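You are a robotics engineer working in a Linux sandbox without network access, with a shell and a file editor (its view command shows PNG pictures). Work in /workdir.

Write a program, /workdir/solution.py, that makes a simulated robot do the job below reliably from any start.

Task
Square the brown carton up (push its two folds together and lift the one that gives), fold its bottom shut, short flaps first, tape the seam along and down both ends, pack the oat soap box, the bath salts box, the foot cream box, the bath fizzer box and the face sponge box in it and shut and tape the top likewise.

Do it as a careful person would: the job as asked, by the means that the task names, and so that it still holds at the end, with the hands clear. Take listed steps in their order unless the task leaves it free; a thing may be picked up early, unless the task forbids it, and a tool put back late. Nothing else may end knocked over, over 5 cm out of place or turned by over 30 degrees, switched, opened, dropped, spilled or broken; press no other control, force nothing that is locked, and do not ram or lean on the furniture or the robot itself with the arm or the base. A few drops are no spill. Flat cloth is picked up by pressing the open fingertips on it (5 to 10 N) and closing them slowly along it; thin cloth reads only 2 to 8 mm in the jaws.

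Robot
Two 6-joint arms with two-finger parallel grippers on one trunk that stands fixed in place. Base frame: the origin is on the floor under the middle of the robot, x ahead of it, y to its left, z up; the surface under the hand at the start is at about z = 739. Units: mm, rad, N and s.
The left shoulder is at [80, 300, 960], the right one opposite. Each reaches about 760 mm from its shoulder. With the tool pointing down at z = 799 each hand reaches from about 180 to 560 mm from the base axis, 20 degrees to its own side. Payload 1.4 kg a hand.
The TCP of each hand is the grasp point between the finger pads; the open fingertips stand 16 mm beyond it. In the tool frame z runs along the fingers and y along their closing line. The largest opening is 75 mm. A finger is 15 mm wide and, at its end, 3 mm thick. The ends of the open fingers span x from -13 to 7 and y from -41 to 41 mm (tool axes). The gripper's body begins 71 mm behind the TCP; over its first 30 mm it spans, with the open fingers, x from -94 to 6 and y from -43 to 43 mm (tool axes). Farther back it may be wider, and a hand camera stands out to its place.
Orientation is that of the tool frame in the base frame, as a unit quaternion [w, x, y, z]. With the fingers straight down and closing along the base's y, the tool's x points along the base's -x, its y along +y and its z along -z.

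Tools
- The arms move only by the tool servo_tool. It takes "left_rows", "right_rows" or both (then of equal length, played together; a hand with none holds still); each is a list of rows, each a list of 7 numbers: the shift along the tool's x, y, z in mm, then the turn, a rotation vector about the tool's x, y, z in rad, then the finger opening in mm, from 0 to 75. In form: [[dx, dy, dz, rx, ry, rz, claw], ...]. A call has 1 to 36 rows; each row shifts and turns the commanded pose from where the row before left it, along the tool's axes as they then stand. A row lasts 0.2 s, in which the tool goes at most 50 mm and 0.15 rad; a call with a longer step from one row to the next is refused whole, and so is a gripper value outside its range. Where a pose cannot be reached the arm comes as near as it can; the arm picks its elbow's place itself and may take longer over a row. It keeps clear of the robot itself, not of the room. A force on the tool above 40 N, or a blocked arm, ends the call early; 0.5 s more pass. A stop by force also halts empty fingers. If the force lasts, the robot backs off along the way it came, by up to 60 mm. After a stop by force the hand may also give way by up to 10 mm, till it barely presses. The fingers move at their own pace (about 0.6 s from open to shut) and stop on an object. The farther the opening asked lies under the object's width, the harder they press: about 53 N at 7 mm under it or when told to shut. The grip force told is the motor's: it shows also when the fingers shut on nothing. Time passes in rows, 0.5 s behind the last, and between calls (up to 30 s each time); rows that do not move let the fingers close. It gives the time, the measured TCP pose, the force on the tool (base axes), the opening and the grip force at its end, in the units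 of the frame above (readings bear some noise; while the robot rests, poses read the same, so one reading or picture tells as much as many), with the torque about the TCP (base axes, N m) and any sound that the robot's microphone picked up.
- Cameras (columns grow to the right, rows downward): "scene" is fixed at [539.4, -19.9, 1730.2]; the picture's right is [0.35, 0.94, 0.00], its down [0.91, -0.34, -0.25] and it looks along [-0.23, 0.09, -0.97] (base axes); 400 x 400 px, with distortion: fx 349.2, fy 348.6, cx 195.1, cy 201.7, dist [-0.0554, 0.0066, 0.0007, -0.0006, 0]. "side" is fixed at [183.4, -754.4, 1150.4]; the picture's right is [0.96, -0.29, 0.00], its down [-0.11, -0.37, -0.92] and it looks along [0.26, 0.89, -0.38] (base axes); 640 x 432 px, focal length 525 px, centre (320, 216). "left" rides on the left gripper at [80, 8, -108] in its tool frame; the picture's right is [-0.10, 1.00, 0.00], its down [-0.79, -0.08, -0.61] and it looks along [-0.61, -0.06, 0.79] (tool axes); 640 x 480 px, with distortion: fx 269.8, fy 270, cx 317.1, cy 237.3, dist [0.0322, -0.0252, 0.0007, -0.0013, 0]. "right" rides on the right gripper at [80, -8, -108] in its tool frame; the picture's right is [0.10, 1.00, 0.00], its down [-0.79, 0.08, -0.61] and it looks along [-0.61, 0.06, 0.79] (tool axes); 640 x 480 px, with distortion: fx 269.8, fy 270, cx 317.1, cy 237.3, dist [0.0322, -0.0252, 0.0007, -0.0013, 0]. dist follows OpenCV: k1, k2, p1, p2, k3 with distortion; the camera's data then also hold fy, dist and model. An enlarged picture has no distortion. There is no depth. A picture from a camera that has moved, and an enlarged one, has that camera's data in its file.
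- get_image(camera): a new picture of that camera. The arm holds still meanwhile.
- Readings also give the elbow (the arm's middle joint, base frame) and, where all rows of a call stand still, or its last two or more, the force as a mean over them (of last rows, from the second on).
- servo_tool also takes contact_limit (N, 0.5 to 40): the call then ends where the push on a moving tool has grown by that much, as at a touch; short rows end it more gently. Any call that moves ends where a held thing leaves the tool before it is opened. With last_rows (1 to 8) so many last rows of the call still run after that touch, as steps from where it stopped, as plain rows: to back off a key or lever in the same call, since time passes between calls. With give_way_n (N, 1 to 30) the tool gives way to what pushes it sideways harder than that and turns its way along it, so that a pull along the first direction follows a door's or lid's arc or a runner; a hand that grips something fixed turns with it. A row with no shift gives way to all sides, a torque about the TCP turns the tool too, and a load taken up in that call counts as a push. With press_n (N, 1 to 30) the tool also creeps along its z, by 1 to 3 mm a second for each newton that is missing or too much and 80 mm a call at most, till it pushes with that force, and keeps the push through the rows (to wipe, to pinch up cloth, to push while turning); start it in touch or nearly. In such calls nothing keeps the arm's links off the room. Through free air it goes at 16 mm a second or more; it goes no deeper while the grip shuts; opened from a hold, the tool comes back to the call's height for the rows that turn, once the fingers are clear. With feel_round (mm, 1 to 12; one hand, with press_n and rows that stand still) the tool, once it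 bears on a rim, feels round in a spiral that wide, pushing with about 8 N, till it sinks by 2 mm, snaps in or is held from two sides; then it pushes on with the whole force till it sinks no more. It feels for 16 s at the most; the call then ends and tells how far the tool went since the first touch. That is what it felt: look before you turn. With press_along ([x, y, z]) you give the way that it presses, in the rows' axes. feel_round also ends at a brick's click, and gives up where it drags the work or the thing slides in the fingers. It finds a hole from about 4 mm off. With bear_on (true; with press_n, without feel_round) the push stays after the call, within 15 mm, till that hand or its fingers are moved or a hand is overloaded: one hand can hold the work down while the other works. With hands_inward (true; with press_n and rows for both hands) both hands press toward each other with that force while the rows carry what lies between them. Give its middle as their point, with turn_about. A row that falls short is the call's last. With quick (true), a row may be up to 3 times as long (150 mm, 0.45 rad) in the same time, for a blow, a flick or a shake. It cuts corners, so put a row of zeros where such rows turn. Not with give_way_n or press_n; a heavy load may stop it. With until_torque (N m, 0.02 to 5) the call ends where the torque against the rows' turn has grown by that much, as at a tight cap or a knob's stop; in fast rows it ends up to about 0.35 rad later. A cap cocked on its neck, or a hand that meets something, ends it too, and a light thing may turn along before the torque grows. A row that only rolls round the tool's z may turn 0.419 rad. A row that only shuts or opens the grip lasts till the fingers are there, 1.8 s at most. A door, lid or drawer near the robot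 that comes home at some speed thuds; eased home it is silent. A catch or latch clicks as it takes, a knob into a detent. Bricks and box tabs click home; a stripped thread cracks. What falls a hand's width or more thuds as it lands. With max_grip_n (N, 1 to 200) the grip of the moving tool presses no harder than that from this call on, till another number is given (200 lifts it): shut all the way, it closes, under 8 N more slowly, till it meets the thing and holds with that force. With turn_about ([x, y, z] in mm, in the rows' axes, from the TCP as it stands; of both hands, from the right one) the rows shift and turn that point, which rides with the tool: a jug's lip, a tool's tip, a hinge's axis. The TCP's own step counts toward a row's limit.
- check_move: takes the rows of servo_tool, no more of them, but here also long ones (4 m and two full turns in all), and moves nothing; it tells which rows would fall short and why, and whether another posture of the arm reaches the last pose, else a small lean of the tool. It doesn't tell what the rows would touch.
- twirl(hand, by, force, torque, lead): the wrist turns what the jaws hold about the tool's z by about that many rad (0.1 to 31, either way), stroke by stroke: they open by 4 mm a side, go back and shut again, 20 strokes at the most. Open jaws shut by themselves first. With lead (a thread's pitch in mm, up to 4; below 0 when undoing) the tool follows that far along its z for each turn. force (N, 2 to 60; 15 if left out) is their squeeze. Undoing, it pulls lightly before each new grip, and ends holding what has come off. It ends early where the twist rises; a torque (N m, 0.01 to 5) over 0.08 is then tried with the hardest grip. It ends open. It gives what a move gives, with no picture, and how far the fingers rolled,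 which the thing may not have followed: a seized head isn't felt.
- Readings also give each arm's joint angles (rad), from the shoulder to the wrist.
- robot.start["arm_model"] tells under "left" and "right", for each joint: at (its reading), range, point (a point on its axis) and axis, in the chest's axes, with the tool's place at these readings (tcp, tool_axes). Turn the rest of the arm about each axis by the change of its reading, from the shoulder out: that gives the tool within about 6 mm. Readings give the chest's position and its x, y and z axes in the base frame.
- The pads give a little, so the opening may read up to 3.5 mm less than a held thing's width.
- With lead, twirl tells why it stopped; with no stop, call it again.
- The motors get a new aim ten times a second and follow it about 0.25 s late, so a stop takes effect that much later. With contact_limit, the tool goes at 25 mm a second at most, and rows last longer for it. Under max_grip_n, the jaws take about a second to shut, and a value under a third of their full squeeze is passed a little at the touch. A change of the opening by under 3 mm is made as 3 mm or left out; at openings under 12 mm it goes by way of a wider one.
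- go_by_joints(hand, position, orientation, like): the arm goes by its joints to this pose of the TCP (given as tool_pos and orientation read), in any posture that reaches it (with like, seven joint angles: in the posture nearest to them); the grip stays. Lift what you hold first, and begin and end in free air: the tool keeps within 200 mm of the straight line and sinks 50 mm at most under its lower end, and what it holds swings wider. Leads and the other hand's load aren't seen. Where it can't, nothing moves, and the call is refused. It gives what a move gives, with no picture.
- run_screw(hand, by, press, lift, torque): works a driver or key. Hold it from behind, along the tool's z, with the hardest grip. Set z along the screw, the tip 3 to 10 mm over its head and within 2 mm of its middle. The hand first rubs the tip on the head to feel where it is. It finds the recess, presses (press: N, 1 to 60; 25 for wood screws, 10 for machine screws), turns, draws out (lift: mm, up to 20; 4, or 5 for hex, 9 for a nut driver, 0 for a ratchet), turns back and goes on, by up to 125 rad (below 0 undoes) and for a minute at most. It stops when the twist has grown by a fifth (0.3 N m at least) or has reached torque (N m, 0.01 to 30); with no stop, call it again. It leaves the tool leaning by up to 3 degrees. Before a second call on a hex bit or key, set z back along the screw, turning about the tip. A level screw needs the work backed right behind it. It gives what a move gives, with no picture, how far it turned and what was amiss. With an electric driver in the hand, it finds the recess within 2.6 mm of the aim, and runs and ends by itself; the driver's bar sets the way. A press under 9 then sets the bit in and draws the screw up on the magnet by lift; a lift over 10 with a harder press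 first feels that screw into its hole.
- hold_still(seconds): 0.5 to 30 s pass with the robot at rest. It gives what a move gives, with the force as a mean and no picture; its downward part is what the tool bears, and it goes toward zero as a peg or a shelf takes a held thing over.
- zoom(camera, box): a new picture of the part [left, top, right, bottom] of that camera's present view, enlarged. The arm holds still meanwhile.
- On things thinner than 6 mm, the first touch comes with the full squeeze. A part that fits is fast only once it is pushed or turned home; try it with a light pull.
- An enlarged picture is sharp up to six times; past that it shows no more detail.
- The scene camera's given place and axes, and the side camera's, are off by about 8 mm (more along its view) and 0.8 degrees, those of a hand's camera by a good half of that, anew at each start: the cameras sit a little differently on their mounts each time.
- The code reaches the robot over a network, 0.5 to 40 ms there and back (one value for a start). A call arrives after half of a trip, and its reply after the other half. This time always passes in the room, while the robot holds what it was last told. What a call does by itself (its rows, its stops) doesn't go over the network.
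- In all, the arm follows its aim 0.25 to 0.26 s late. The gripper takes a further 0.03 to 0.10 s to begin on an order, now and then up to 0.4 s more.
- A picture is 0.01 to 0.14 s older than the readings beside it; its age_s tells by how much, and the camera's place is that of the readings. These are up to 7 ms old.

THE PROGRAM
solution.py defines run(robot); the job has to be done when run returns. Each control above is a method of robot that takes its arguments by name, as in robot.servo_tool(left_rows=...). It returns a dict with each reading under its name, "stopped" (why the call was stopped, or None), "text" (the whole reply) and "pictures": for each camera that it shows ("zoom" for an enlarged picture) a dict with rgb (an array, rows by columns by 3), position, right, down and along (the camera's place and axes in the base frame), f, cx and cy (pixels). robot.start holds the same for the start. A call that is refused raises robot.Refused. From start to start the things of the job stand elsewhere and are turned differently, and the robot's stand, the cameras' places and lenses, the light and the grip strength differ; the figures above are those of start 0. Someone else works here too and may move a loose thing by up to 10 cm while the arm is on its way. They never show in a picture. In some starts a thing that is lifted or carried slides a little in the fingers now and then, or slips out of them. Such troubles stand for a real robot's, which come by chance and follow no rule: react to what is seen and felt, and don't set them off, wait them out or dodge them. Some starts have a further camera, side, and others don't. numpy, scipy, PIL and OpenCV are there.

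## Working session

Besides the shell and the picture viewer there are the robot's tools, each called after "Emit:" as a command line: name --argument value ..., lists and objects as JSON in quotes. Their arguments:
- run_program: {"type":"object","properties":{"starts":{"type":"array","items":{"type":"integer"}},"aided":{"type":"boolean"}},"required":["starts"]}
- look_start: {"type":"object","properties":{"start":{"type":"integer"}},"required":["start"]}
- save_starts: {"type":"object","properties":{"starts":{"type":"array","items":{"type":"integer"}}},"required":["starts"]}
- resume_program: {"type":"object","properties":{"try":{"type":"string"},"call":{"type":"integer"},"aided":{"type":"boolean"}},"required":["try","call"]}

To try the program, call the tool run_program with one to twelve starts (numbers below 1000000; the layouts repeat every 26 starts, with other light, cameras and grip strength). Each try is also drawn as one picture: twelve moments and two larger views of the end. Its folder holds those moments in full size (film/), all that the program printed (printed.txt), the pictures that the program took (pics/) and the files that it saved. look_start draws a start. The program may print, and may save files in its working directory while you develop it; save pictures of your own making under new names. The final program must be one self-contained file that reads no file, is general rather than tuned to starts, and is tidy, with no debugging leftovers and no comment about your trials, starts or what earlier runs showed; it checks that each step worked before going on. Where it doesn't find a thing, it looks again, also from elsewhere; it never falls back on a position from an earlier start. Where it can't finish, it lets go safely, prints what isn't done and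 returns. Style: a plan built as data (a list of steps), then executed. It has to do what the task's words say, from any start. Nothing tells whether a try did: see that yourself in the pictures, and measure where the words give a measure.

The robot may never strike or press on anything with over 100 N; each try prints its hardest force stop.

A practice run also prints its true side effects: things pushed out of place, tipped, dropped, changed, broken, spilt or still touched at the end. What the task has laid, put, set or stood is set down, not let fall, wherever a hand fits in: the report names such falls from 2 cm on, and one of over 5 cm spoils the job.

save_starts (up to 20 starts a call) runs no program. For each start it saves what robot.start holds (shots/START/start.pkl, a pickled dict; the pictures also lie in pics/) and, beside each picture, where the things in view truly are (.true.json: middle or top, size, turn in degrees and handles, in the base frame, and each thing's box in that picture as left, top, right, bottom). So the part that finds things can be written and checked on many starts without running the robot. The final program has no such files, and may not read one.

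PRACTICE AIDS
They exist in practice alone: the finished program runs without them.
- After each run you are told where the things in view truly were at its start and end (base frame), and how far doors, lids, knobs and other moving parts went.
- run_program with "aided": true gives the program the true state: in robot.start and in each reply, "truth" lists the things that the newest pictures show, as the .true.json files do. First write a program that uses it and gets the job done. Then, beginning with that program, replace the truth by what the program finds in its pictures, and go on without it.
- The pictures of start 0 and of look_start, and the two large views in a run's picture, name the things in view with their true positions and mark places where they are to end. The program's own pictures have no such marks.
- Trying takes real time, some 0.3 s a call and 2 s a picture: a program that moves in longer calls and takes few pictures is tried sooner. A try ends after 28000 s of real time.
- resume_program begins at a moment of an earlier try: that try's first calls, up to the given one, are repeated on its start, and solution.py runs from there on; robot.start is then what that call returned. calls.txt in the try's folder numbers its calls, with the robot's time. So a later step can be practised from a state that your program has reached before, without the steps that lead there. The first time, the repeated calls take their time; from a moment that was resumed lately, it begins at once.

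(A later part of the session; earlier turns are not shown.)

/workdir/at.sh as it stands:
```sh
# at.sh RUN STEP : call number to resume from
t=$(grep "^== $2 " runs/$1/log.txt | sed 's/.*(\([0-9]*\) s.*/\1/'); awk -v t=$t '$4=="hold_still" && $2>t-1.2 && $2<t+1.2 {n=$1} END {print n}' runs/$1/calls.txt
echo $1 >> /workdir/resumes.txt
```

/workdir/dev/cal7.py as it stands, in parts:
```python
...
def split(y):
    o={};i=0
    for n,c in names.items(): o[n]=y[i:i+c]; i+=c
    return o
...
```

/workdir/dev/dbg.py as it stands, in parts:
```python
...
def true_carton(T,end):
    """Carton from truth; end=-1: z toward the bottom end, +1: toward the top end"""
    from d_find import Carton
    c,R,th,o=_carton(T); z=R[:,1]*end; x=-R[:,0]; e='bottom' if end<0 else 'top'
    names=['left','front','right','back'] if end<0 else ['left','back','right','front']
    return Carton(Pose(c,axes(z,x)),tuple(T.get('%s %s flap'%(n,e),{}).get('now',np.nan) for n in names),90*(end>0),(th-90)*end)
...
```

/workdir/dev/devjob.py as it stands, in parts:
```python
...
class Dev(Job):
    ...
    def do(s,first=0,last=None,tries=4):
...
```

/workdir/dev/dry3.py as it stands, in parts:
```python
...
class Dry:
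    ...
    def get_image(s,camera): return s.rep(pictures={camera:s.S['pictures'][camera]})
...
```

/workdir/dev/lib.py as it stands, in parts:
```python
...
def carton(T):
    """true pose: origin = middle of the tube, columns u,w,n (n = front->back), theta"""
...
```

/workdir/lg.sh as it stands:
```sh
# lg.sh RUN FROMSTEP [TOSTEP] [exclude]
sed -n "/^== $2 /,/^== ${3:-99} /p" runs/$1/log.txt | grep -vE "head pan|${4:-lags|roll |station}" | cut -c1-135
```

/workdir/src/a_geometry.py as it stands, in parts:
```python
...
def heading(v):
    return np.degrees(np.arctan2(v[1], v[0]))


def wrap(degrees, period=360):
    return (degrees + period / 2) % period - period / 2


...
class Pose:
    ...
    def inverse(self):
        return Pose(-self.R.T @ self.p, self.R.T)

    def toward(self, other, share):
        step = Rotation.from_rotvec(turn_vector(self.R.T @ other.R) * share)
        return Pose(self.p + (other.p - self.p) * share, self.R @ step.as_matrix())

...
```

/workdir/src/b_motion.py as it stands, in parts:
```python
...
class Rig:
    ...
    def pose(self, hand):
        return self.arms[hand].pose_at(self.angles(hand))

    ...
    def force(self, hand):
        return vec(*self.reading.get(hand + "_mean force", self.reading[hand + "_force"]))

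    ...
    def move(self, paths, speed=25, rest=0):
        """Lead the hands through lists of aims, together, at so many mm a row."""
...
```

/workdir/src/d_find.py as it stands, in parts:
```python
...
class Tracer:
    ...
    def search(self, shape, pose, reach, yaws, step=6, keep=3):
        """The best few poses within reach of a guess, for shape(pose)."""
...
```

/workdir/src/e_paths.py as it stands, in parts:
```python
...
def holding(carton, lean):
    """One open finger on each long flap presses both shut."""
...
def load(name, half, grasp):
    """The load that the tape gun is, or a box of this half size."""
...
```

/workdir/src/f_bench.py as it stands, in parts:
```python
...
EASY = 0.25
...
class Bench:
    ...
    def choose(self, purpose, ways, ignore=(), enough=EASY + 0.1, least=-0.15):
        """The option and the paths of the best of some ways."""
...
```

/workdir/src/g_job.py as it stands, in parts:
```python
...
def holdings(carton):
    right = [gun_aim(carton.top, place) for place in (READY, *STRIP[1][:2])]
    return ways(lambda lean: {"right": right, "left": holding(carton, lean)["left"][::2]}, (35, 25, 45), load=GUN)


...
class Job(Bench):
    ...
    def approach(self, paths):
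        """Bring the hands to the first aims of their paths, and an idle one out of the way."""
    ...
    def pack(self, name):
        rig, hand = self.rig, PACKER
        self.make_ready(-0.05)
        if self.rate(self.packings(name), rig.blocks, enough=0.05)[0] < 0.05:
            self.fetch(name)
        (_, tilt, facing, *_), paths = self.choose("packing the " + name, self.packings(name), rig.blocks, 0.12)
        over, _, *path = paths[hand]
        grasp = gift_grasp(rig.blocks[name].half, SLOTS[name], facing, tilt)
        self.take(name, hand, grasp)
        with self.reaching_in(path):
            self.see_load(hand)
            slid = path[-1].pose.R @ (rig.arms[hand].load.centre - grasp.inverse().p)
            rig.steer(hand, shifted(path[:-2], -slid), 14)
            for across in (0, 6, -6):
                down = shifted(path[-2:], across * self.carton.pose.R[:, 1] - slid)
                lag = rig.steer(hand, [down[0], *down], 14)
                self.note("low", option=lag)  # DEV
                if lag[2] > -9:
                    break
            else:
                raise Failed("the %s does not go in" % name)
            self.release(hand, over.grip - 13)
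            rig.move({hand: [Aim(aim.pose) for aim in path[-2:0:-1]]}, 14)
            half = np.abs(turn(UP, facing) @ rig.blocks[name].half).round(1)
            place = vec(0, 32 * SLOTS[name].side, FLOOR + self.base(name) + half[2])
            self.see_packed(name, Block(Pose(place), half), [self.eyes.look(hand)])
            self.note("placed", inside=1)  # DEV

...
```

```bash
cd /workdir && for n in 104 105 108 109 110 111 112 113 121 127; do echo "-- $n: $(sh lg.sh 116_start$n 13 16 | grep -E "low|in:|box  0|not" | sed 's/packing the//; s/ box//; s/  */ /g; s/\[ /[/g; s/\(soap\|salts\) \[[^]]*\] -\?[0-9]*//g; s/foot //; s/face //; s/bath //; s/\.//g; s/in: //' | sed 's/cream \[[^]]*\] -\?[0-9]* \(.*\(spon\|fizz\)\)/\1/; s/\(fizzer.*\) sponge \[.*/\1/; s/  */ /g' | tr -d '\n' | cut -c1-400)"; done
```

```text
-- 104:  low [-0 1 1]  cream 0758  cream [-1 2 -29] 0 low [-0 1 -2]  sponge 0729  sponge [-4 -35 8] 1 low [-2 2 -6]  fizzer 0352 pack the fizzer: the bath fizzer box does not show in the carton
-- 105:  low [-0 1 0]  cream 0563  cream [-2 0 -29] 0 low [0 -0 -1]  sponge 0633  sponge [-2 35 8] 0 low [-1 1 -3]  fizzer 0586  fizzer [0 -28 7] 1
-- 108:  low [-1 0 -1]  cream 0609  cream [-1 -2 -29] 0 low [-2 1 -2]  sponge 0646  sponge [0 40 8] -1 low [-1 -1 -3]  fizzer 0673  fizzer [0 -36 7] 0
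-- 109:  low [-0 -0 -1]  cream 0611  cream [1 1 -29] 0 low [-0 1 -1]  sponge 0647  sponge [-2 -38 8] 0 low [-0 1 -4]  fizzer 0629  fizzer [-3 39 7] 89
-- 110:  low [0 -0 -3]  cream 079  cream [-2 4 -30] 0 low [-1 0 -0]  sponge 0631  sponge [-4 -32 7] 0 low [-3 2 -10]  low [-4 3 -11]  low [-0 1 -2]  fizzer 0526  fizzer [-4 19 6] 89
-- 111:  low [0 0 -1]  cream 0441 pack the cream: the foot cream box does not show in the carton low [-0 1 -0]  sponge 0719  sponge [2 36 8] 0 low [0 0 -1]  fizzer 0645  fizzer [3 -39 7] -89
-- 112:  low [-0 -0 -4]  cream 0619  cream [0 3 -29] 0 low [-1 -0 -3]  sponge 064  sponge [1 -36 8] 0 low [-2 1 -6]  fizzer 0714  fizzer [0 30 7] 88
-- 113:  low [-1 1 -5]  cream 0772  cream [1 1 -29] 0 low [-1 1 -7]  sponge 0599  sponge [-1 -37 8] -1 low [-2 2 -9]  fizzer 0613  fizzer [1 29 7] -1
-- 121:  low [-1 -1 -2]  cream 0685  cream [2 0 -30] 0 low [-3 1 1]  sponge 0656  sponge [-1 -37 7] 88 low [-3 0 -8]  fizzer 0698  fizzer [-1 29 6] -89
-- 127:  low [-2 0 -2]  cream 0648  cream [3 4 -29] 0 low [-2 1 -4]  sponge 072  sponge [2 -38 8] 0 low [-2 1 -6]  fizzer 0703  fizzer [1 40 7] -89
```

```bash
cd /workdir && sh lg.sh 116_start107 8 10 'lags' | head -16; sh lg.sh 116_start121 18 19 'lags' | head -40
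```

```text
== 8 bring it within reach (1157 s, #480)
  station -0.00 (452 -73.6 72.4 0) 
== 9 pack the bath salts (1179 s, #481)
pack the bath salts box: the arm has no room for moving the bath salts box
  tips [150.7 203.5 150.3] [-224.9  106.3  150.8] [668, 600, 584, 288]
#481 L e[1 2 2] F[0 0 0] w75 R e[3 0 1] F[0 0 0] w74 c[452 -72 802] az73 w90 th89.9 lb90 rb90
   saw carton 452,-74 az72 sk-0.4 f-1,1,0,-1 q59 | err 0,-2,1 a-0.9 sk-0.1 f0,1,0,0
   saw bath salts box NOTHING 
   saw bath salts box 632,274 az90 | err 3,-1,0 a-2.4
pack the bath salts box: the arm has no room for moving the bath salts box
  tips [289.7 186.8  97.3] [-258.5  133.5  173.1] [668, 600, 584, 288]
#506 L e[1 0 1] F[ 1 -1  0] w75 R e[ 1  0 -2] F[ 0 -1  0] w74 c[452 -73 802] az73 w89 th89.9 lb90 rb90
   saw carton 452,-74 az72 sk-0.5 f-1,1,0,-1 q59 | err 0,-1,1 a-0.9 sk-0.1 f0,1,0,0
   saw bath salts box NOTHING 
   saw bath salts box 631,274 az90 | err 2,-1,0 a-2.3
pack the bath salts box: the arm has no room for moving the bath salts box
== 18 tape the top seam (2210 s, #1097)
  station 0.01 (526 47.5 155 0) 
  steadying the carton 0.32 ([-0.5  0.5 -0.7] 98) 
   saw tape gun 798,-79 az63 | err 15,5,-8 a0.7
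   saw tape gun 797,-79 az63 | err 15,5,-8 a0.9
  grip  ([1. 2. 4.] 20.7 57.2) 
  load  (0 0 0 0) 
  holding the flaps 0.18 (35) 
#1110 held L e[-10   6  -5] F[-1  2 18] w49 R e[-8  1 -2] F[ 1  0 -4] w21 c[529  56 802] az172 w89 th89.8 kb90 fb90 lb90 kt90 ft90 lt90
  load  (0 0 0 0) 
  roll  (-118,-2,-49 -117,-1,-35 -118,1,-20 -118,2,-5 -134,-2,6 -136,-1,-4) 
  load  (0 0 0 0) 
  roll  (-118,-1,-50R -118,-1,-42 -117,-1,-20 -118,0,-5 -129,1,-1 -138,-2,4) 
  load  (11.8 -2 0 12.2) 
  >> heard: snap, rip
  roll  (-119,3,-52SR -119,3,-40R -118,-1,-21R -119,-1,-8 -130,-3,1 -135,-2,3) 
  load  (6.4 -1.6 0 7.8) 
  >> heard: snap
  roll  (-94,5,3 -89,0,2 -69,1,2 -49,0,2 -29,0,2 -11,0,2S -11,-6,15 -10,-3,30) 
  load  (0.6 -1.1 0 0.7) 
  roll  (-96,4,1 -93,2,1 -71,-3,1 -49,-2,1 -30,0,1 -9,0,1 -7,-1,5 -7,-2,27) 
  load  (-0.4 -1.5 0 -0.2) 
  roll  (-96,5,5R -93,2,5 -73,-1,5R -48,1,5R -29,0,5R -10,1,5R -7,-4,12 -8,-2,26) 
  load  (2.4 -0.1 0 5) 
  roll  (-12,6,0 -7,1,1 13,-2,1R 34,0,1R 51,0,1R 69,0,2R 85,1,3RR 103,-1,3 101,-4,9 103,-5,34) 
  load  (0.2 -0.4 0 0.4) 
  roll  (86,11,9 75,0,5R 67,-7,0 67,-7,-1 92,-18,-9 149,53,-127RS) 
  cut  () 
#1204 cut L e[-8  8 -7] F[-1  3 16] w0 R e[0 0 5] F[ 0  0 -6] w20 c[507  27 802] az113 w89 th89.8 kb90 fb90 lb90 kt90 ft90 lt91
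  load  (1 -3.3 0 7) 
  >> heard: thud, thud
   saw tape gun NOTHING 
   saw tape gun NOTHING 
   saw tape gun NOTHING 
   saw tape gun NOTHING 
   saw tape gun NOTHING 
   saw tape gun NOTHING 
   saw tape gun NOTHING 
tape the top seam along and down both ends: the tape gun is not to be seen
  tips [-79.9 136.1 130. ] [114.5 420.  159.7] [668, 554, 268]
```

```bash
cd /workdir && sh lg.sh 116_start121 6 7 'lags' | head -30; sh lg.sh 116_start121 17 18 'lags' | head -20; cat dev/st.py dev/plan.py
```

```text
== 6 tape the bottom seam (875 s, #334)
  station -0.20 (555 50.7 153 15) 
  slide 0.06 (554,50/153 [  0. -82. -22.] ((65 36 0) (25 36 180))) 
   saw carton 554,51 az153 sk0.3 f84,46,86,46 q65 | err -3,2,0 a0.4 sk0.1 f87,46,86,45
  station -0.12 (554 50.6 154 0) 
  steadying the carton 0.25 ([-0.6  0.6 -0.5] 98) 
  relay -0.06 (0.1 778,-66/64 [ 0.8  0.  -0.6]) 
   saw tape gun 939,-72 az27 | err 10,10,0 a2.0
   saw tape gun 940,-73 az26 | err 10,10,0 a1.9
  grip  ([ 1.  1. -1.] 21.9 57) 
  load  (0 0 0 0) 
  load  (0 0 0 0) 
   saw tape gun 775,-68 az65 | err 5,4,-8 a1.6
   saw tape gun 785,-69 az64 | err 12,6,-8 a0.4
   saw tape gun 786,-69 az64 | err 12,6,-8 a0.2
  grip  ([ 0.  0. -4.] 21.9 57.1) 
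  load  (2.7 -0.3 0 7.4) 
  holding the flaps -0.12 (35) 
#388 held L e[-9  5 -4] F[ 0  1 18] w50 R e[-3  6 14] F[-2  0 -4] w22 c[557  49 876] az152 w-89 th89.8 kb90 fb90 lb90 rb90
  load  (0.2 -0.8 0 -1.2) 
  roll  (-121,1,-42R -120,1,-35R -120,0,-19 -120,-1,-3R -131,-2,-4 -139,-3,-2) 
  load  (-0.1 -1.4 0 -0.1) 
  roll  (-103,-1,11 -90,2,11R -68,1,10R -46,2,10R -28,1,10R -13,1,10R -3,-4,13 -6,-3,30) 
  load  (-0.2 -1 0 -0.2) 
  roll  (-17,0,14 -11,0,13R 14,2,13R 36,2,12R 50,1,11R 71,0,10R 89,0,10R 103,3,9R 105,-4,21 104,-3,21) 
  load  (3.7 -1 0 0.5) 
  roll  (121,2,-9R 121,-3,-19 121,-2,-35 121,-1,-48 128,0,-55 138,3,-57) 
  load  (0.4 -0.3 0 -0) 
  roll  (120,1,-7 120,-2,-18 120,-2,-33 120,-1,-47 128,0,-57 138,1,-56) 
  load  (-0.3 -0.3 0 -0.1) 
== 17 fold the long top (1956 s, #968)
  station -0.06 (524 56.7 159 213) 
  slide 0.18 (501,101/131 [117.   0.  10.] ((25 36 0) (65 36 180))) 
   saw carton 504,103 az130 sk0.4 f88,-2,89,0 q61 | err -1,2,2 a-1.1 sk-0.2 f88,-2,87,-2
  station -0.00 (520 53.5 158 107) 
  slide 0.23 (512,78/138 [117.  35.  10.] ((25 36 0) (65 25 230))) 
   saw carton 511,82 az139 sk-0.1 f86,1,88,1 q62 | err 0,3,2 a-0.9 sk-0.2 f88,-2,87,-2
  station -0.00 (511 71.6 159 50) 
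  slide 0.30 (511,71/159 [  0. -82.  10.] ((65 25 -50) (25 36 180))) 
   saw carton 509,70 az156 sk-0.7 f87,1,88,0 q61 | err -3,-3,2 a-9.2 sk-0.2 f88,-2,-99,-1
  station -0.02 (524 50.4 157 25) 
  slide 0.28 (524,50/156 [  0. -82.  10.] ((45 36 0) (25 36 180))) 
   saw carton 524,51 az156 sk-0.5 f87,1,88,-1 q60 | err -2,2,2 a-0.3 sk-0.2 f88,-1,87,-1
  station 0.08 (524 51.5 156 0) 
  creasing a flap 0.26 (left -60 -1 0) 
#1050 creased L e[0 0 3] F[-2  1  2] w3 c[526  49 802] az156 w89 th89.8 kb90 fb90 kt46 ft-1 lt88 rt87
   saw carton 525,50 az155 sk-0.5 f87,23,88,-1 q61 | err -1,1,2 a-0.7 sk-0.2 f88,22,87,-1
  a long flap 0.41 (0 left ([ 0.5  0.7 -0.5] 61 -0.996)) 
#1062 long L e[-6  4 -6] F[ 0  0 12] w0 c[526  49 802] az156 w89 th89.8 kb90 fb90 rb90 kt90 ft-1 lt90 rt90
   saw carton 525,50 az155 sk-0.4 f87,48,88,-1 q61 | err -2,1,2 a-0.5 sk-0.2 f88,46,87,-1
import sys,os; os.environ['DRY']='1'; sys.path.insert(0,'/workdir/dev')
from dry3 import *
def state(run,k=-1):
    """a dry job from a saved state of a run"""
    key,b,T=records('/workdir/runs/%s/state3.pkl'%run)[k]; d=Dry(int(run.split('start')[1])); d.saved=pickle.loads(b); r=d.saved['rig'].reading; j=DryJob(d); j.rig.reading=r; j.T=T; return j
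import json
from f3 import draw,crop
def view(j,run,name):
    """a calibrated view of a run's picture (only its own hand is masked)"""
    f='/workdir/runs/%s/pics/%s'%(run,name); d=json.load(open(f+'.json')); d=d.get('camera',d); d['rgb']=tools.rd(f+'.png'); c=name.split('_')[1].replace('zoom','scene'); e=j.eyes
    v=View(c,d,np.array([[0,0,-5000,1.]]))
    if c in SIDE: q=e.angles(v); v.pose=j.rig.arms[c].pose_at(q)@e.mounts[c]; v.balls=j.rig.arms[c].balls(q,70)[0]
    v.pose=v.pose@e.slips[c]; return v.masked()
from st import *
def top(j,extra=(),f='/workdir/v/a.png',k=0.55):
    im=np.full((int(1150*k),int(1700*k),3),255,np.uint8); P=lambda p:(int((850-p[1])*k),int((1100-p[0])*k))
    for x in range(0,1100,100): cv2.line(im,P((x,850)),P((x,-850)),(230,230,230)); cv2.putText(im,str(x),P((x,850)),0,.35,(0,0,0))
    for y in range(-800,801,100): cv2.line(im,P((1100,y)),P((-50,y)),(230,230,230)); cv2.putText(im,str(y),P((1075,y)),0,.35,(0,0,0))
    def box(b,c):
        C=b.pose@(np.array(list(itertools.product((-1,1),repeat=3)))*b.half); H=cv2.convexHull(np.array([P(p) for p in C])); cv2.polylines(im,[H],True,c,1)
    for b in [*j.rig.blocks.values(),*ROBOT_BLOCKS]: box(b,(0,0,0))
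    for e,c in extra:
        if isinstance(e,Block): box(e,c)
        else: cv2.line(im,P(e[0]),P(e[1]),c); cv2.circle(im,P(e[0]),2,c)
    cv2.imwrite(f,im[:,:,::-1])
```

View /workdir/runs/116_start121/film.png

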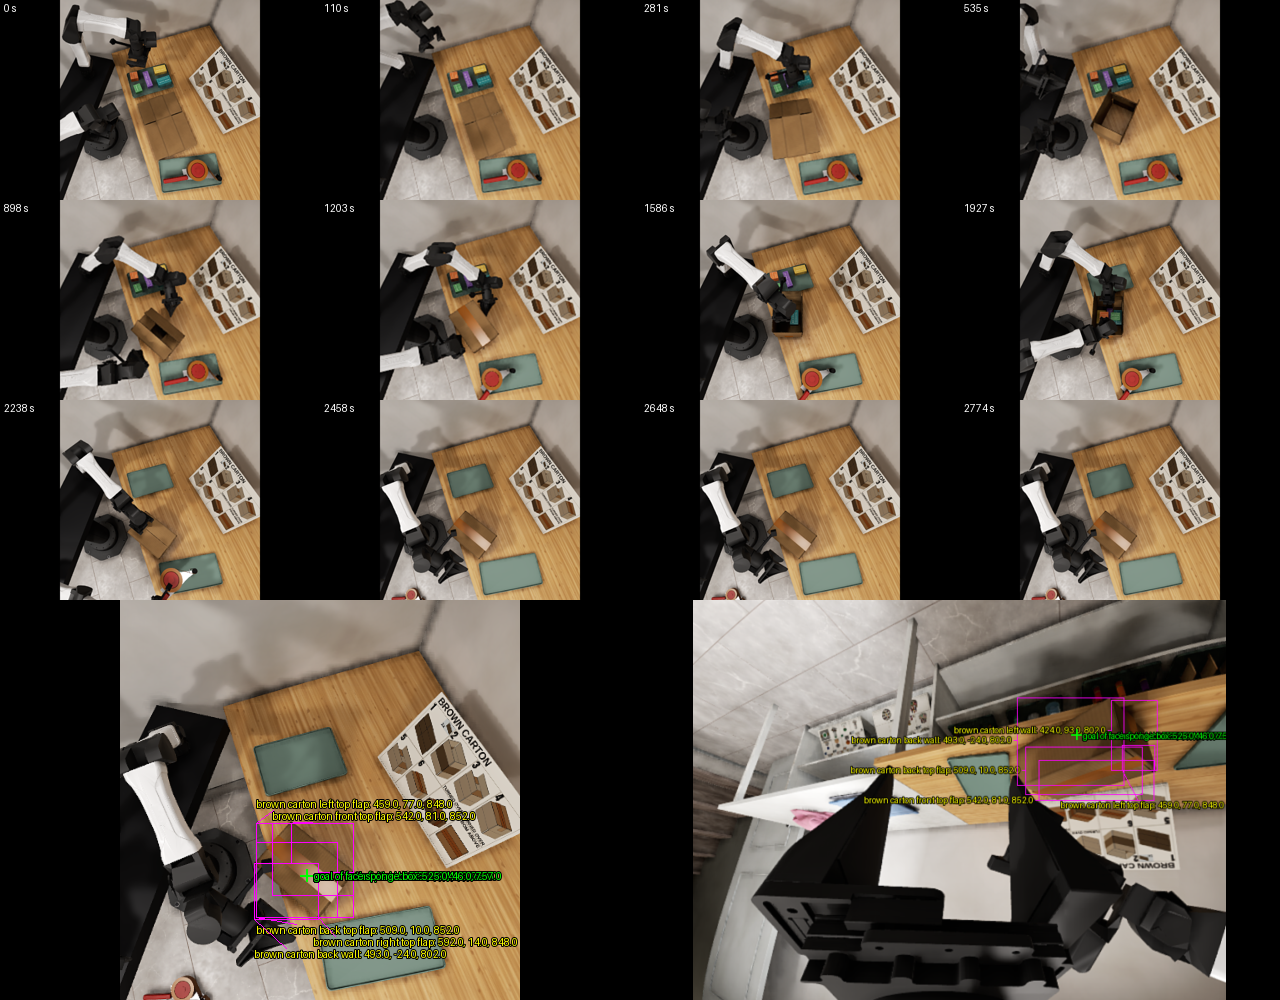

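```bash
cd /workdir && sed -n '1097,1116p' runs/116_start121/calls.txt | tr '\n' ';' | cut -c1-900; echo; ls runs/116_start121/film; python3 - <<'E'
import glob,json
c=[l.split() for l in open('/workdir/runs/116_start121/calls.txt')]
n=0;P=sorted(glob.glob('/workdir/runs/116_start121/pics/*.png'))
for l in c:
    if len(l)>3 and l[3] in('get_image','zoom'):
        n+=1
        if 1095<int(l[0])<1125 or 1200<int(l[0])<1222: print(l[0],n,[p.split('/')[-1] for p in P if p.split('/')[-1].startswith('%03d'%n)],end='; ')
E
```

```text
1097 2210.3 s hold_still;1098 2216.1 s servo_tool;1099 2223.1 s servo_tool;1100 2224.1 s hold_still;1101 2224.1 s get_image;1102 2225.4 s hold_still;1103 2225.4 s get_image;1104 2227.1 s servo_tool;1105 2228.4 s servo_tool;1106 2229.9 s servo_tool;1107 2229.9 s get_image;1108 2231.7 s servo_tool;1109 2234.7 s servo_tool;1110 2238.2 s servo_tool;1111 2238.2 s get_image;1112 2244.8 s servo_tool;1113 2247.8 s servo_tool;1114 2247.8 s get_image;1115 2248.9 s servo_tool;1116 2250.4 s servo_tool;

00_0s.png
01_110s.png
02_281s.png
03_535s.png
04_898s.png
05_1203s.png
06_1586s.png
07_1927s.png
08_2238s.png
09_2458s.png
10_2648s.png
11_2774s.png
1096 265 []; 1101 266 []; 1103 267 []; 1107 268 []; 1111 269 []; 1114 270 []; 1123 271 []; 1205 278 ['278_left.png']; 1213 279 ['279_right.png']; 1221 280 []; 
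```

```bash
cd /workdir && cat > dev/vw.py <<'E'
from st import *
def allviews(run):
    L=[]
    with open('/workdir/runs/%s/views.pkl'%run,'rb') as f:
        while 1:
            try: L.append(pickle.load(f))
            except EOFError: return L
def sheet(ims,ncol=3,k=.6,f='/workdir/v/a.png'):
    ims=[cv2.resize(np.ascontiguousarray(i).astype(np.uint8),(int(640*k),int(480*k))) for i in ims]; ims+=[ims[0]*0]*(-len(ims)%ncol)
    cv2.imwrite(f,np.vstack([np.hstack(ims[i:i+ncol]) for i in range(0,len(ims),ncol)])[:,:,::-1])
E
cd dev && python3 - <<'E'
from vw import *
L=allviews('116_start121'); print(len(L))
K=[i for i,r in enumerate(L) if r[0] in('load','tape gun')]
print([(i,L[i][0][:4]) for i in K[-62:-40]])
print([k for k in L[K[-1]][1][0].__dict__])
E
```

```text
176
[(54, 'load'), (58, 'load'), (65, 'load'), (66, 'load'), (74, 'load'), (75, 'load'), (85, 'load'), (92, 'load'), (93, 'load'), (98, 'load'), (99, 'load'), (103, 'load'), (104, 'load'), (117, 'tape'), (118, 'tape'), (119, 'load'), (120, 'load'), (121, 'load'), (122, 'load'), (123, 'load'), (124, 'load'), (125, 'load')]
['camera', 'rgb', 'given', 'pose', 'focal', 'centre', 'distortion', 'size', 'balls', 'free']
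```

```bash
cd /workdir/dev && python3 - <<'E'
from vw import *
L=allviews('116_start121')
K=[i for i,r in enumerate(L) if r[0] in('load','tape gun')]
print([(i,L[i][0][:4]) for i in K[:14]])
for i in (117,118,119,120,121,122,123):
    T=L[i][2]; g=T.get('red tape gun',{})
    try: c=true_carton(T,1); a=round(heading(c.pose.R[:,0]))
    except Exception: a=None
    print(i,g.get('centre'),g.get('yaw'),g.get('handles'),a,L[i][6]['right'].p.round(),L[i][6]['right'].R[:,2].round(2))
ims=[L[i][1][0].rgb for i in (118,119,120,122)]
print(ims[0].dtype,ims[0].max())
sheet([i*(255 if i.max()<2 else 1) for i in ims]+[tools.rd('/workdir/runs/116_start121/film/08_2238s.png')])
E
```

```text
[(1, 'tape'), (26, 'tape'), (27, 'tape'), (28, 'load'), (29, 'load'), (30, 'tape'), (31, 'tape'), (32, 'tape'), (33, 'load'), (34, 'load'), (35, 'load'), (36, 'load'), (37, 'load'), (38, 'load')]
117 [677.0, -188.0, 790.0] 63.0 [[650.0, -279.0, 793.0]] 155 [ 670. -241.  854.] [ 0.3  0.  -1. ]
118 [677.0, -188.0, 790.0] 63.0 [[650.0, -279.0, 793.0]] 155 [ 670. -241.  854.] [ 0.3  0.  -1. ]
119 [671.0, -185.0, 794.0] 63.0 [[644.0, -276.0, 798.0]] 155 [ 674. -239.  780.] [ 0.2  0.  -1. ]
120 [691.0, -62.0, 944.0] -29.0 [[668.0, -50.0, 1036.0]] 172 [ 681.  -27. 1004.] [ 0.4  0.9 -0.1]
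121 [671.0, -50.0, 987.0] -30.0 [[647.0, -37.0, 1078.0]] 172 [ 660.  -16. 1046.] [ 0.4  0.9 -0.1]
122 [678.0, -36.0, 994.0] -24.0 [[653.0, -24.0, 1085.0]] 172 [ 667.   -3. 1053.] [ 0.4  0.9 -0.1]
123 [675.0, -42.0, 1049.0] 40.0 [[643.0, -48.0, 1138.0]] 172 [ 658.  -19. 1112.] [0.4 0.9 0.1]
uint8 247
```

View /workdir/v/a.png

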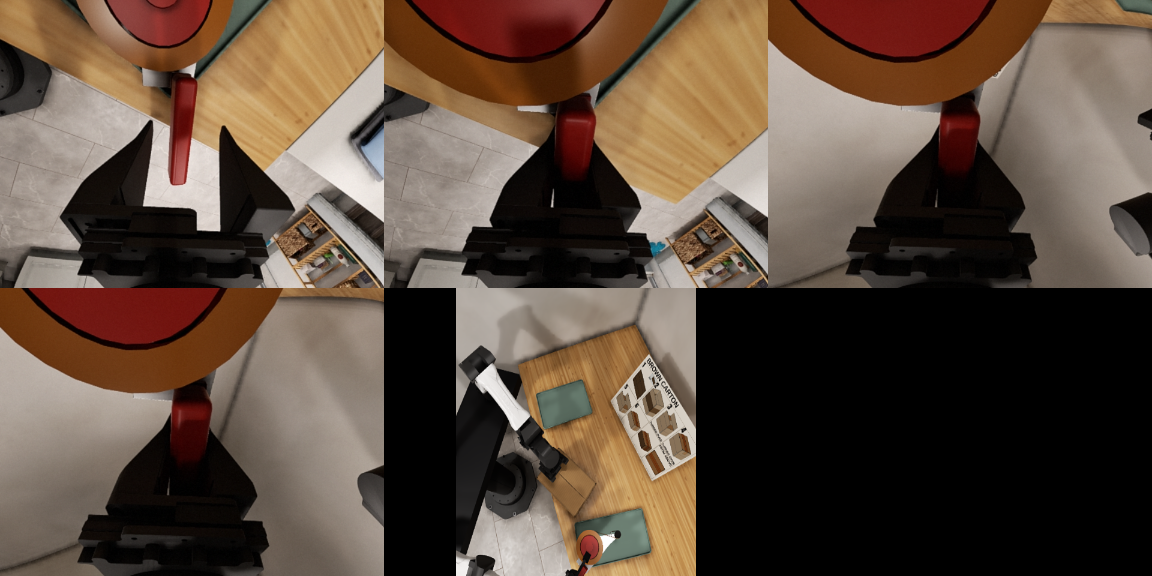

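```bash
cd /workdir && python3 - <<'E'
import glob,re
for f in sorted(glob.glob('runs/116_*/log.txt')+glob.glob('runs/108_*/log.txt')):
    o=[];last=None
    for l in open(f):
        m=re.search(r'saw carton (-?\d+),(-?\d+) az(-?\d+)',l)
        if m: last=list(map(int,m.groups()))
        m=re.search(r'(held|cut) .*c\[ *(-?\d+) +(-?\d+) +\d+\] az(-?\d+)',l)
        if m: o.append('%s%d,%d/%d'%(m[1][0],int(m[2])-last[0],int(m[3])-last[1],(int(m[4])-last[2]+90)%180-90))
    print(f.split('/')[1][9:],*o,end=' | ')
E
echo; sh lg.sh 116_start121 6 7 'lags' | tail -n +31 | cut -c1-110 | head -12;  sh lg.sh 116_start121 17 18 'lags' | tail -7
```

```text
101 | 78 h-1,-3/-2 c4,-1/2 h-2,-3/-3 c-5,-4/-8 | 79 h0,0/-1 c-6,2/-2 h7,8/13 h-69,50/0 c1,0/1 | 80 h-2,0/-1 | 82 h1,2/-1 c6,8/2 h-3,1/-3 c10,18/31 | 83 h-2,-1/-1 c-1,2/1 | 84 h0,1/0 c0,0/1 | 87 h0,0/-1 c-2,1/0 | 88 h1,-1/3 c2,1/3 h5,10/16 c2,7/10 | 92 h-3,-3/0 c-10,-3/2 | 95 | 97 h-1,3/1 c1,12/5 | 104 h-1,2/0 c9,8/6 h-1,0/1 c-2,1/1 | 105 h1,0/1 c4,3/3 h1,-2/-1 c-12,-9/-22 | 106 h0,4/-1 h-2,0/0 h1,1/0 h5,0/-1 c3,1/1 | 107 h0,2/1 c1,-1/3 | 108 h1,-2/1 c4,2/6 h4,3/9 c-5,-2/-6 | 109 h0,1/0 c6,12/5 h6,1/5 h7,-3/1 h3,8/7 h4,1/-1 h6,2/6 c13,33/57 | 110 h0,1/-1 c8,10/5 h-2,-3/-5 h-2,-2/-1 c2,3/8 | 111 h1,1/0 c2,4/4 h1,2/0 c0,2/1 | 112 h0,1/-1 c5,9/6 h0,-4/-4 c-5,-5/-9 | 113 h1,2/-1 c3,8/1 h-2,0/-3 c-7,-3/-13 | 121 h3,-2/-1 c12,7/6 h3,8/18 c-19,-21/-41 | 127 h0,1/-1 c4,3/4 h3,7/11 c-1,-2/-5 | 
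  roll  (110,6,-6 111,1,-22R 111,0,-36 111,1,-48R 128,-6,-55 139,-4,-52) 
  >> heard: snap
  cut  (snap) 
#460 cut L e[ 2  6 -2] F[ 0  1 16] w0 R e[-2  0  2] F[ 0  0 -5] w22 c[566  58 876] az159 w-89 th89.8 kb90 fb90
  load  (0.2 -0.8 0 0.1) 
   saw tape gun 788,-74 az66 | err 14,6,-8 a3.0
   saw carton 564,60 az160 sk0.5 f90,90,90,90 q57,51 | err -2,2,0 a0.8 sk0.2 f90,90,90,90
  tape  [26. 29. 48. 46. 43. 46. 52. 56. 61. 63. 69. nan nan 55. 53.] 
== 7 turn the carton over (1111 s, #484)
  creasing a flap 0.33 (left 36 1 44) 
#1075 creased L e[-1 -2  1] F[-1  1  1] w3 c[526  47 802] az155 w89 th89.8 kb90 fb90 lb90 kt46 ft46 lt88 rt87
   saw carton 525,47 az154 sk-0.3 f87,47,88,23 q65 | err 0,1,2 a-1.6 sk-0.2 f88,46,87,23
  a long flap 0.19 (80 left ([ 0.5 -0.7 -0.5] 56.8 1.46)) 
#1087 long L e[-5  6 -8] F[-2  1 13] w0 c[526  46 802] az156 w89 th89.8 kb90 fb90 lb90 kt46 ft90 lt90 rt90
   saw carton 526,48 az154 sk0.0 f87,47,92,49 q65 | err 0,1,2 a-1.7 sk-0.2 f88,46,87,46
== 18 tape the top seam (2210 s, #1097)
```

```bash
cd /workdir && cat > dev/xhold.py <<'E'
from devjob import *
import g_job, dbg
def watch(j):
    rig=j.rig; P0=j.carton.pose; O=[]
    def st(tag=''):
        rig.robot.get_image(camera='scene')
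        try: c=true_carton(rig.robot.T,1); d=P0.inverse()@c.pose; s='%d,%d/%d'%(*d.p[:2].round(),round(wrap(heading(d.R[:,0]),180)))
        except Exception as e: s='?'
        t=j.carton.top.inverse()@(rig.pose('left')@TIP); F=rig.force('left')@P0.R
        O.append('%s %s L%d,%d,%d F%d,%d,%d;'%(tag,s,*t.round(),*F.round()))
    return st,O
def go(robot):
    with open('log.txt','w') as f, contextlib.redirect_stdout(f):
        j=Dev(robot); rig=j.rig; j.left=1; st,O=watch(j)
        paths=holding(j.carton,*j.choose("h",holdings(j.carton),enough=EASY)[0]); st('0'); j.approach(paths); st('a')
        P=paths['left']
        for a,b in zip(P,P[1:]):
            for t in (.5,1):
                rig.move({'left':Aim(a.pose.toward(b.pose,t),a.grip+t*(b.grip-a.grip),a.force+t*(b.force-a.force))},10); st()
    print(*O)
E
cat > solution.py <<'E'
import sys; sys.path.insert(0,'/workdir/dev')
from xhold import *
def run(robot): go(robot)
E
sh at.sh 116_start121 18; sh lg.sh 116_start109 18 19 'lags|load|tips|grip|saw tape|steady|holding|^#[0-9]* L' | cut -c1-100 | head -32
```

```text
1097
== 18 tape the top seam (1514 s, #826)
  station 0.18 (531 -46.8 146 0) 
#838 held L e[-13   7  -6] F[ 0  0 18] w49 R e[-2 -2 -1] F[ 0  0 -4] w22 c[537 -46 783] az150 w89 th
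  roll  (-130,-2,-46R -129,0,-40 -129,1,-23R -129,2,-7R -134,1,-2 -137,-2,2) 
  roll  (-99,3,11R -93,-1,11 -69,-2,11R -49,-1,11R -28,1,11R -11,1,10R -2,-3,14 -6,-4,29) 
  roll  (-16,3,10 -9,0,10 14,1,10RR 35,0,9R 50,0,9 72,1,9RR 85,1,8 102,1,8R 104,-5,15 105,-3,26) 
  roll  (96,16,-4 96,7,-21 96,1,-35 96,1,-48 127,-19,-58 137,-7,-52) 
  roll  (86,20,7 87,-6,5 87,-10,5 87,-10,4 127,-1,-59 136,3,-60) 
  roll  (86,21,4 87,-6,3 92,3,-34R 92,6,-51 127,-18,-62 138,-8,-52) 
tape the top seam along and down both ends: the tape does not stick
  >> heard: snap
   saw carton 548,-61 az146 sk-3.3 f90,90,90,90 q53,50 | err -7,2,3 a-1.1 sk-0.1 f90,90,-99,90
  station 0.21 (548 -61.2 147 0) 
#952 held L e[-24  17  -7] F[-6  5 24] w50 R e[ 0 -3 -2] F[ 1  0 -5] w22 c[555 -64 783] az147 w89 th
  roll  (-131,0,-46R -130,1,-40 -130,1,-21R -130,-1,-8R -135,-1,-4 -137,-4,5) 
  roll  (-99,2,12R -93,-2,12 -69,0,11R -50,1,11R -29,0,11R -10,0,11R -2,-1,14 -8,-4,29) 
  roll  (-16,2,10 -10,-1,10 16,2,10RR 33,-1,10R 52,1,9R 71,1,9R 87,0,9R 122,24,-40 95,-24,14 97,-8,2
  roll  (96,14,-1 97,7,-21 97,1,-35 97,1,-48 127,-17,-60 139,-8,-53) 
  roll  (87,19,8 89,-8,5 88,-10,6 88,-10,5 126,1,-57 138,4,-60) 
  roll  (87,20,6 89,-6,3 94,2,-35R 94,5,-53 127,-15,-63 138,-10,-51) 
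tape the top seam along and down both ends: the tape does not stick
  >> heard: snap
   saw carton 571,-78 az147 sk-0.3 f90,90,90,90 q57,52 | err -2,-5,3 a-4.2 sk-0.1 f90,90,-99,90
  station 0.06 (571 -77.8 147 0) 
#1065 held L e[-24  15  -6] F[-5  4 23] w50 R e[-1  0  2] F[ 0  0 -5] w22 c[574 -70 782] az154 w88 t
  roll  (-124,1,-47 -123,1,-40 -123,0,-21R -123,-1,-6R -130,-2,0 -136,-3,3) 
  roll  (-99,3,12R -93,-1,11R -69,0,12R -50,-1,11R -30,-1,11R -10,1,11R -4,-2,18 -5,-2,27) 
  roll  (-14,2,11 -9,0,11 15,0,10R 32,1,10R 53,0,9R 69,0,9R 86,0,9R 104,1,8R 102,-3,15 103,-3,27) 
  roll  (95,14,1 89,-4,6 87,-10,7 88,-9,6 127,12,-71 139,-2,-49) 
  roll  (85,21,11 82,-3,11 81,-6,11 79,-7,12 124,-8,-53 140,0,-62) 
  roll  (89,20,6 88,-5,5 88,-11,5 93,21,-57 128,-12,-66 138,-11,-46) 
tape the top seam along and down both ends: the tape does not stick
```

Emit:
resume_program --try "116_start121" --call 1097 --aided true

```text
start 121: the program ran to its end; ended at 2223 s after 20 calls; force stops 0; side effects: parcel back top is still touched; parcel front top is still touched; picture: runs/117_start121/film.png
truly, at the start (base frame, mm): brown carton middle [542.0, 200.0, 751.0], turned -56.0 degrees; oat soap box middle [462.0, 483.0, 772.0], turned -150.0 degrees; brown carton inside top [506.0, 175.0, 828.0], turned -56.0 degrees; bath salts box middle [507.0, 405.0, 775.0], turned -145.0 degrees; foot cream box middle [401.0, 393.0, 772.0], turned 124.0 degrees; bath fizzer box middle [309.0, 390.0, 776.0], turned 118.0 degrees; face sponge box middle [358.0, 314.0, 771.0], turned 127.0 degrees; gift tray middle [413.0, 400.0, 756.0], turned 122.0 degrees; brown carton front bottom flap middle [469.0, 150.0, 751.0], turned to 0.0 degrees (shut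 90.0, open 0.0); brown carton left bottom flap middle [453.0, 181.0, 758.0], turned to 0.0 degrees (shut 90.0, open 0.0); brown carton left wall middle [523.0, 229.0, 758.0], turned to 2.0 degrees (shut 90.0, open 0.0); brown carton back bottom flap middle [554.0, 26.0, 760.0], turned to 0.0 degrees (shut 90.0, open 0.0); brown carton left top flap middle [593.0, 277.0, 758.0], turned to 0.0 degrees (shut 90.0, open 0.0); brown carton right bottom flap middle [577.0, 0.0, 754.0], turned to -0.0 degrees (shut 90.0, open 0.0); brown carton front top flap middle [616.0, 251.0, 751.0], turned to 0.0 degrees (shut 90.0, open 0.0); brown carton back wall middle [627.0, 77.0, 760.0], turned to 178.0 degrees (shut 90.0, open 0.0)
truly, at the end (base frame, mm): brown carton middle [558.0, 115.0, 802.0], turned -25.0 degrees; oat soap box middle [503.0, 2.0, 772.0], turned 155.0 degrees; brown carton inside top [526.0, 45.0, 757.0], turned -25.0 degrees; bath salts box middle [545.0, 91.0, 775.0], turned 155.0 degrees; foot cream box middle [524.0, 46.0, 772.0], turned -25.0 degrees; bath fizzer box middle [515.0, 19.0, 808.0], turned 66.0 degrees; face sponge box middle [542.0, 78.0, 809.0], turned 65.0 degrees; brown carton left top flap middle [459.0, 76.0, 848.0], turned to 90.1 degrees (shut 90.0, open 0.0); brown carton left wall middle [424.0, 92.0, 802.0], turned to 89.8 degrees (shut 90.0, open 0.0); brown carton front top flap middle [542.0, 80.0, 852.0], turned to 90.3 degrees (shut 90.0, open 0.0); brown carton back top flap middle [510.0, 10.0, 852.0], turned to 90.3 degrees (shut 90.0, open 0.0); brown carton left bottom flap middle [459.0, 76.0, 755.0], turned to 89.7 degrees (shut 90.0, open 0.0); brown carton back wall middle [494.0, -25.0, 802.0], turned to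 90.2 degrees (shut 90.0, open 0.0); brown carton front bottom flap middle [542.0, 80.0, 751.0], turned to 90.0 degrees (shut 90.0, open 0.0); brown carton back bottom flap middle [510.0, 10.0, 751.0], turned to 90.0 degrees (shut 90.0, open 0.0); brown carton right top flap middle [593.0, 14.0, 848.0], turned to 90.1 degrees (shut 90.0, open 0.0)
truly, parts that move: brown carton front bottom flap turns from 90 (shut) to 0 (open) degrees: 0 at the start, -1.4 to 90.3 on the way, 90 at the end; brown carton left bottom flap turns from 90 (shut) to 0 (open) degrees: 0 at the start, 0 to 143.4 on the way, 89.7 at the end; brown carton left wall turns from 90 (shut) to 0 (open) degrees: 2 at the start, 2 to 135 on the way, 89.8 at the end; brown carton back bottom flap turns from 90 (shut) to 0 (open) degrees: 0 at the start, -1.8 to 90.3 on the way, 90 at the end; brown carton left top flap turns from 90 (shut) to 0 (open) degrees: 0 at the start, 0 to 145.8 on the way, 90.1 at the end; brown carton right bottom flap turns from 90 (shut) to 0 (open) degrees: -0 at the start, -0.1 to 142.9 on the way, 89.7 at the end; brown carton front top flap turns from 90 (shut) to 0 (open) degrees: 0 at the start, -1.6 to 90.3 on the way, 90.3 at the end; brown carton back wall turns from 90 (shut) to 0 (open) degrees: 178 at the start, 45 to 178 on the way, 90.2 at the end
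0 -1,1/2 L241,-112,124 F0,0,0; a -1,1/2 L57,-1,103 F1,0,0;  -1,1/2 L56,0,87 F1,-1,0;  -1,1/2 L55,1,70 F-1,0,0;  -1,1/2 L61,1,50 F-2,0,1;  -1,1/2 L64,1,39 F1,1,2;  -1,1/2 L65,1,29 F-1,1,6;  -1,1/2 L66,1,19 F1,1,6;  -1,1/1 L67,0,4 F0,0,10;  -1,2/0 L69,0,-1 F2,-1,20;
```

```bash
cd /workdir && cat > dev/xhold.py <<'E'
from devjob import *
import g_job, dbg
def go(robot,tries=1):
    O=[]
    with open('log.txt','w') as f, contextlib.redirect_stdout(f):
        j=Dev(robot); rig=j.rig; old=Rig.move; last=[np.zeros(3)]
        def m(self,p,*a,**k):
            old(self,p,*a,**k)
            S=[f.name for f in traceback.extract_stack() if 'g_job' in f.filename]
            if 'tape' not in S or {'take','bring','set_down','relay'}&set(S) or 'c_vision' in str(traceback.extract_stack()): return
            rig.robot.get_image(camera='scene'); P0=j.carton.pose
            try: c=true_carton(rig.robot.T,1 if j.carton.below else -1); d=P0.inverse()@c.pose; x=vec(*d.p[:2],wrap(heading(d.R[:,0]),180))
            except Exception as e: return
            h=list(p)[0]
            if np.abs(x-last[0]).max()>1.9 or h=='left':
                last[0]=x; t=j.carton.top.inverse()@(rig.pose(h)@rig.arms[h].load.contact); F=rig.force(h)@P0.R
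                O.append('%s %d,%d/%d %s%d,%d,%d F%d,%d,%d;'%(S[-1][:2],*x.round(),h[0].upper(),*t.round(),*F.round()))
        Rig.move=m
        try: j.do(0,-1,tries)
        except Stop: print('STOPPED')
    print(*O); print(*[l[:100] for l in open('log.txt').read().splitlines() if l[0] not in ' #=' or l.startswith('  tape')])
E
sh at.sh 116_start109 18
```

```text
826
```

Emit:
resume_program --try "116_start109" --call 826 --aided true

```text
start 109: the program ran to its end; ended at 1635 s after 153 calls; force stops 0; side effects: parcel gun is still touched; picture: runs/118_start109/film.png
truly, at the start (base frame, mm): oat soap box middle [619.0, 340.0, 754.0], turned 129.0 degrees; brown carton inside top [428.0, 60.0, 810.0], turned -86.0 degrees; bath salts box middle [550.0, 282.0, 757.0], turned 134.0 degrees; foot cream box middle [520.0, 385.0, 754.0], turned 43.0 degrees; bath fizzer box middle [502.0, 476.0, 758.0], turned 37.0 degrees; face sponge box middle [436.0, 415.0, 753.0], turned 46.0 degrees; brown carton front bottom flap middle [383.0, 56.0, 733.0], turned to 0.0 degrees (shut 90.0, open 0.0); brown carton left bottom flap middle [385.0, 92.0, 739.0], turned to 0.0 degrees (shut 90.0, open 0.0); brown carton back bottom flap middle [394.0, -93.0, 742.0], turned to 0.0 degrees (shut 90.0, open 0.0); brown carton right bottom flap middle [401.0, -128.0, 735.0], turned to -0.0 degrees (shut 90.0, open 0.0); brown carton left wall middle [469.0, 98.0, 739.0], turned to 2.0 degrees (shut 90.0, open 0.0); brown carton back wall middle [483.0, -87.0, 742.0], turned to 178.0 degrees (shut 90.0, open 0.0); brown carton right wall middle [486.0, -122.0, 735.0], turned to 2.0 degrees (shut 90.0, open 0.0); gift tray middle [529.0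, 374.0, 738.0], turned 41.0 degrees; brown carton left top flap middle [554.0, 104.0, 739.0], turned to 0.0 degrees (shut 90.0, open 0.0); brown carton front top flap middle [561.0, 69.0, 733.0], turned to 0.0 degrees (shut 90.0, open 0.0)
truly, at the end (base frame, mm): brown carton middle [597.0, 1.0, 783.0], turned -33.0 degrees; oat soap box middle [525.0, -103.0, 754.0], turned -33.0 degrees; brown carton inside top [555.0, -64.0, 739.0], turned -33.0 degrees; bath salts box middle [581.0, -22.0, 757.0], turned 147.0 degrees; foot cream box middle [553.0, -63.0, 754.0], turned 147.0 degrees; bath fizzer box middle [536.0, -98.0, 790.0], turned -124.0 degrees; face sponge box middle [576.0, -33.0, 791.0], turned -32.0 degrees; red tape gun middle [337.0, 72.0, 905.0], turned -34.0 degrees; brown carton left wall middle [461.0, -3.0, 784.0], turned to 89.9 degrees (shut 90.0, open 0.0); brown carton left top flap middle [493.0, -24.0, 830.0], turned to 90.0 degrees (shut 90.0, open 0.0); brown carton left bottom flap middle [493.0, -24.0, 737.0], turned to 89.7 degrees (shut 90.0, open 0.0); brown carton front top flap middle [576.0, -31.0, 834.0], turned to 90.3 degrees (shut 90.0, open 0.0); brown carton front bottom flap middle [576.0, -31.0, 733.0], turned to 90.0 degrees (shut 90.0, open 0.0); brown carton back top flap middle [534.0, -96.0, 834.0], turned to 90.3 degrees (shut 90.0, open 0.0); brown carton back bottom flap middle [534.0, -96.0, 733.0], turned to 90.0 degrees (shut 90.0, open 0.0); brown carton back wall middle [513.0, -128.0, 784.0], turned to 90.1 degrees (shut 90.0, open 0.0)
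truly, parts that move: brown carton front bottom flap turns from 90 (shut) to 0 (open) degrees: 0 at the start, -0.1 to 90.3 on the way, 90 at the end; brown carton left bottom flap turns from 90 (shut) to 0 (open) degrees: 0 at the start, 0 to 143.2 on the way, 89.7 at the end; brown carton back bottom flap turns from 90 (shut) to 0 (open) degrees: 0 at the start, -2.6 to 90.3 on the way, 90 at the end; brown carton right bottom flap turns from 90 (shut) to 0 (open) degrees: -0 at the start, -0.5 to 145.8 on the way, 89.7 at the end; brown carton left wall turns from 90 (shut) to 0 (open) degrees: 2 at the start, 2 to 135 on the way, 89.9 at the end; brown carton back wall turns from 90 (shut) to 0 (open) degrees: 178 at the start, 45 to 178 on the way, 90.1 at the end; brown carton right wall turns from 90 (shut) to 0 (open) degrees: 2 at the start, 2 to 135 on the way, 89.9 at the end; brown carton left top flap turns from 90 (shut) to 0 (open) degrees: 0 at the start, -0.7 to 145.6 on the way, 90 at the end
ap -6,-1/0 L59,3,102 F0,0,0; fo -5,-4/5 L70,1,-2 F0,0,18; ta -6,-7/9 R-283,394,124 F0,1,-4; ro -6,-3/4 R-152,1,-51 F-2,-1,-4; ta -6,-2/1 L57,1,66 F0,0,-1; ta -6,-1/0 L56,-103,122 F-1,0,0; ta -6,-2/1 L101,-104,55 F1,0,0; fo -6,-2/1 L145,-66,-57 F0,0,-1; ro -24,-2/6 R97,17,-5 F2,-1,-6; ro -26,0/2 R96,1,-34 F3,1,-3; ro -26,-1/4 R87,3,7 F1,1,-3; ro -30,3/-6 R87,36,5 F1,0,-4;
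tape the top seam along and down both ends: the tape does not stick STOPPED
```

```bash
cd /workdir/dev && grep -n "def _carton" -A16 dbg.py | cut -c1-220; python3 - <<'E'
from vw import *
L=allviews('116_start121')
for i in (119,120):
    T=L[i][2]; print(i,[(k[13:],[round(x) for x in v['centre']],v.get('yaw')) for k,v in T.items() if k.startswith('brown')])
E
```

```text
119 [('', [558, 115, 802], -25.0)]
120 [('', [558, 115, 802], -25.0)]
```

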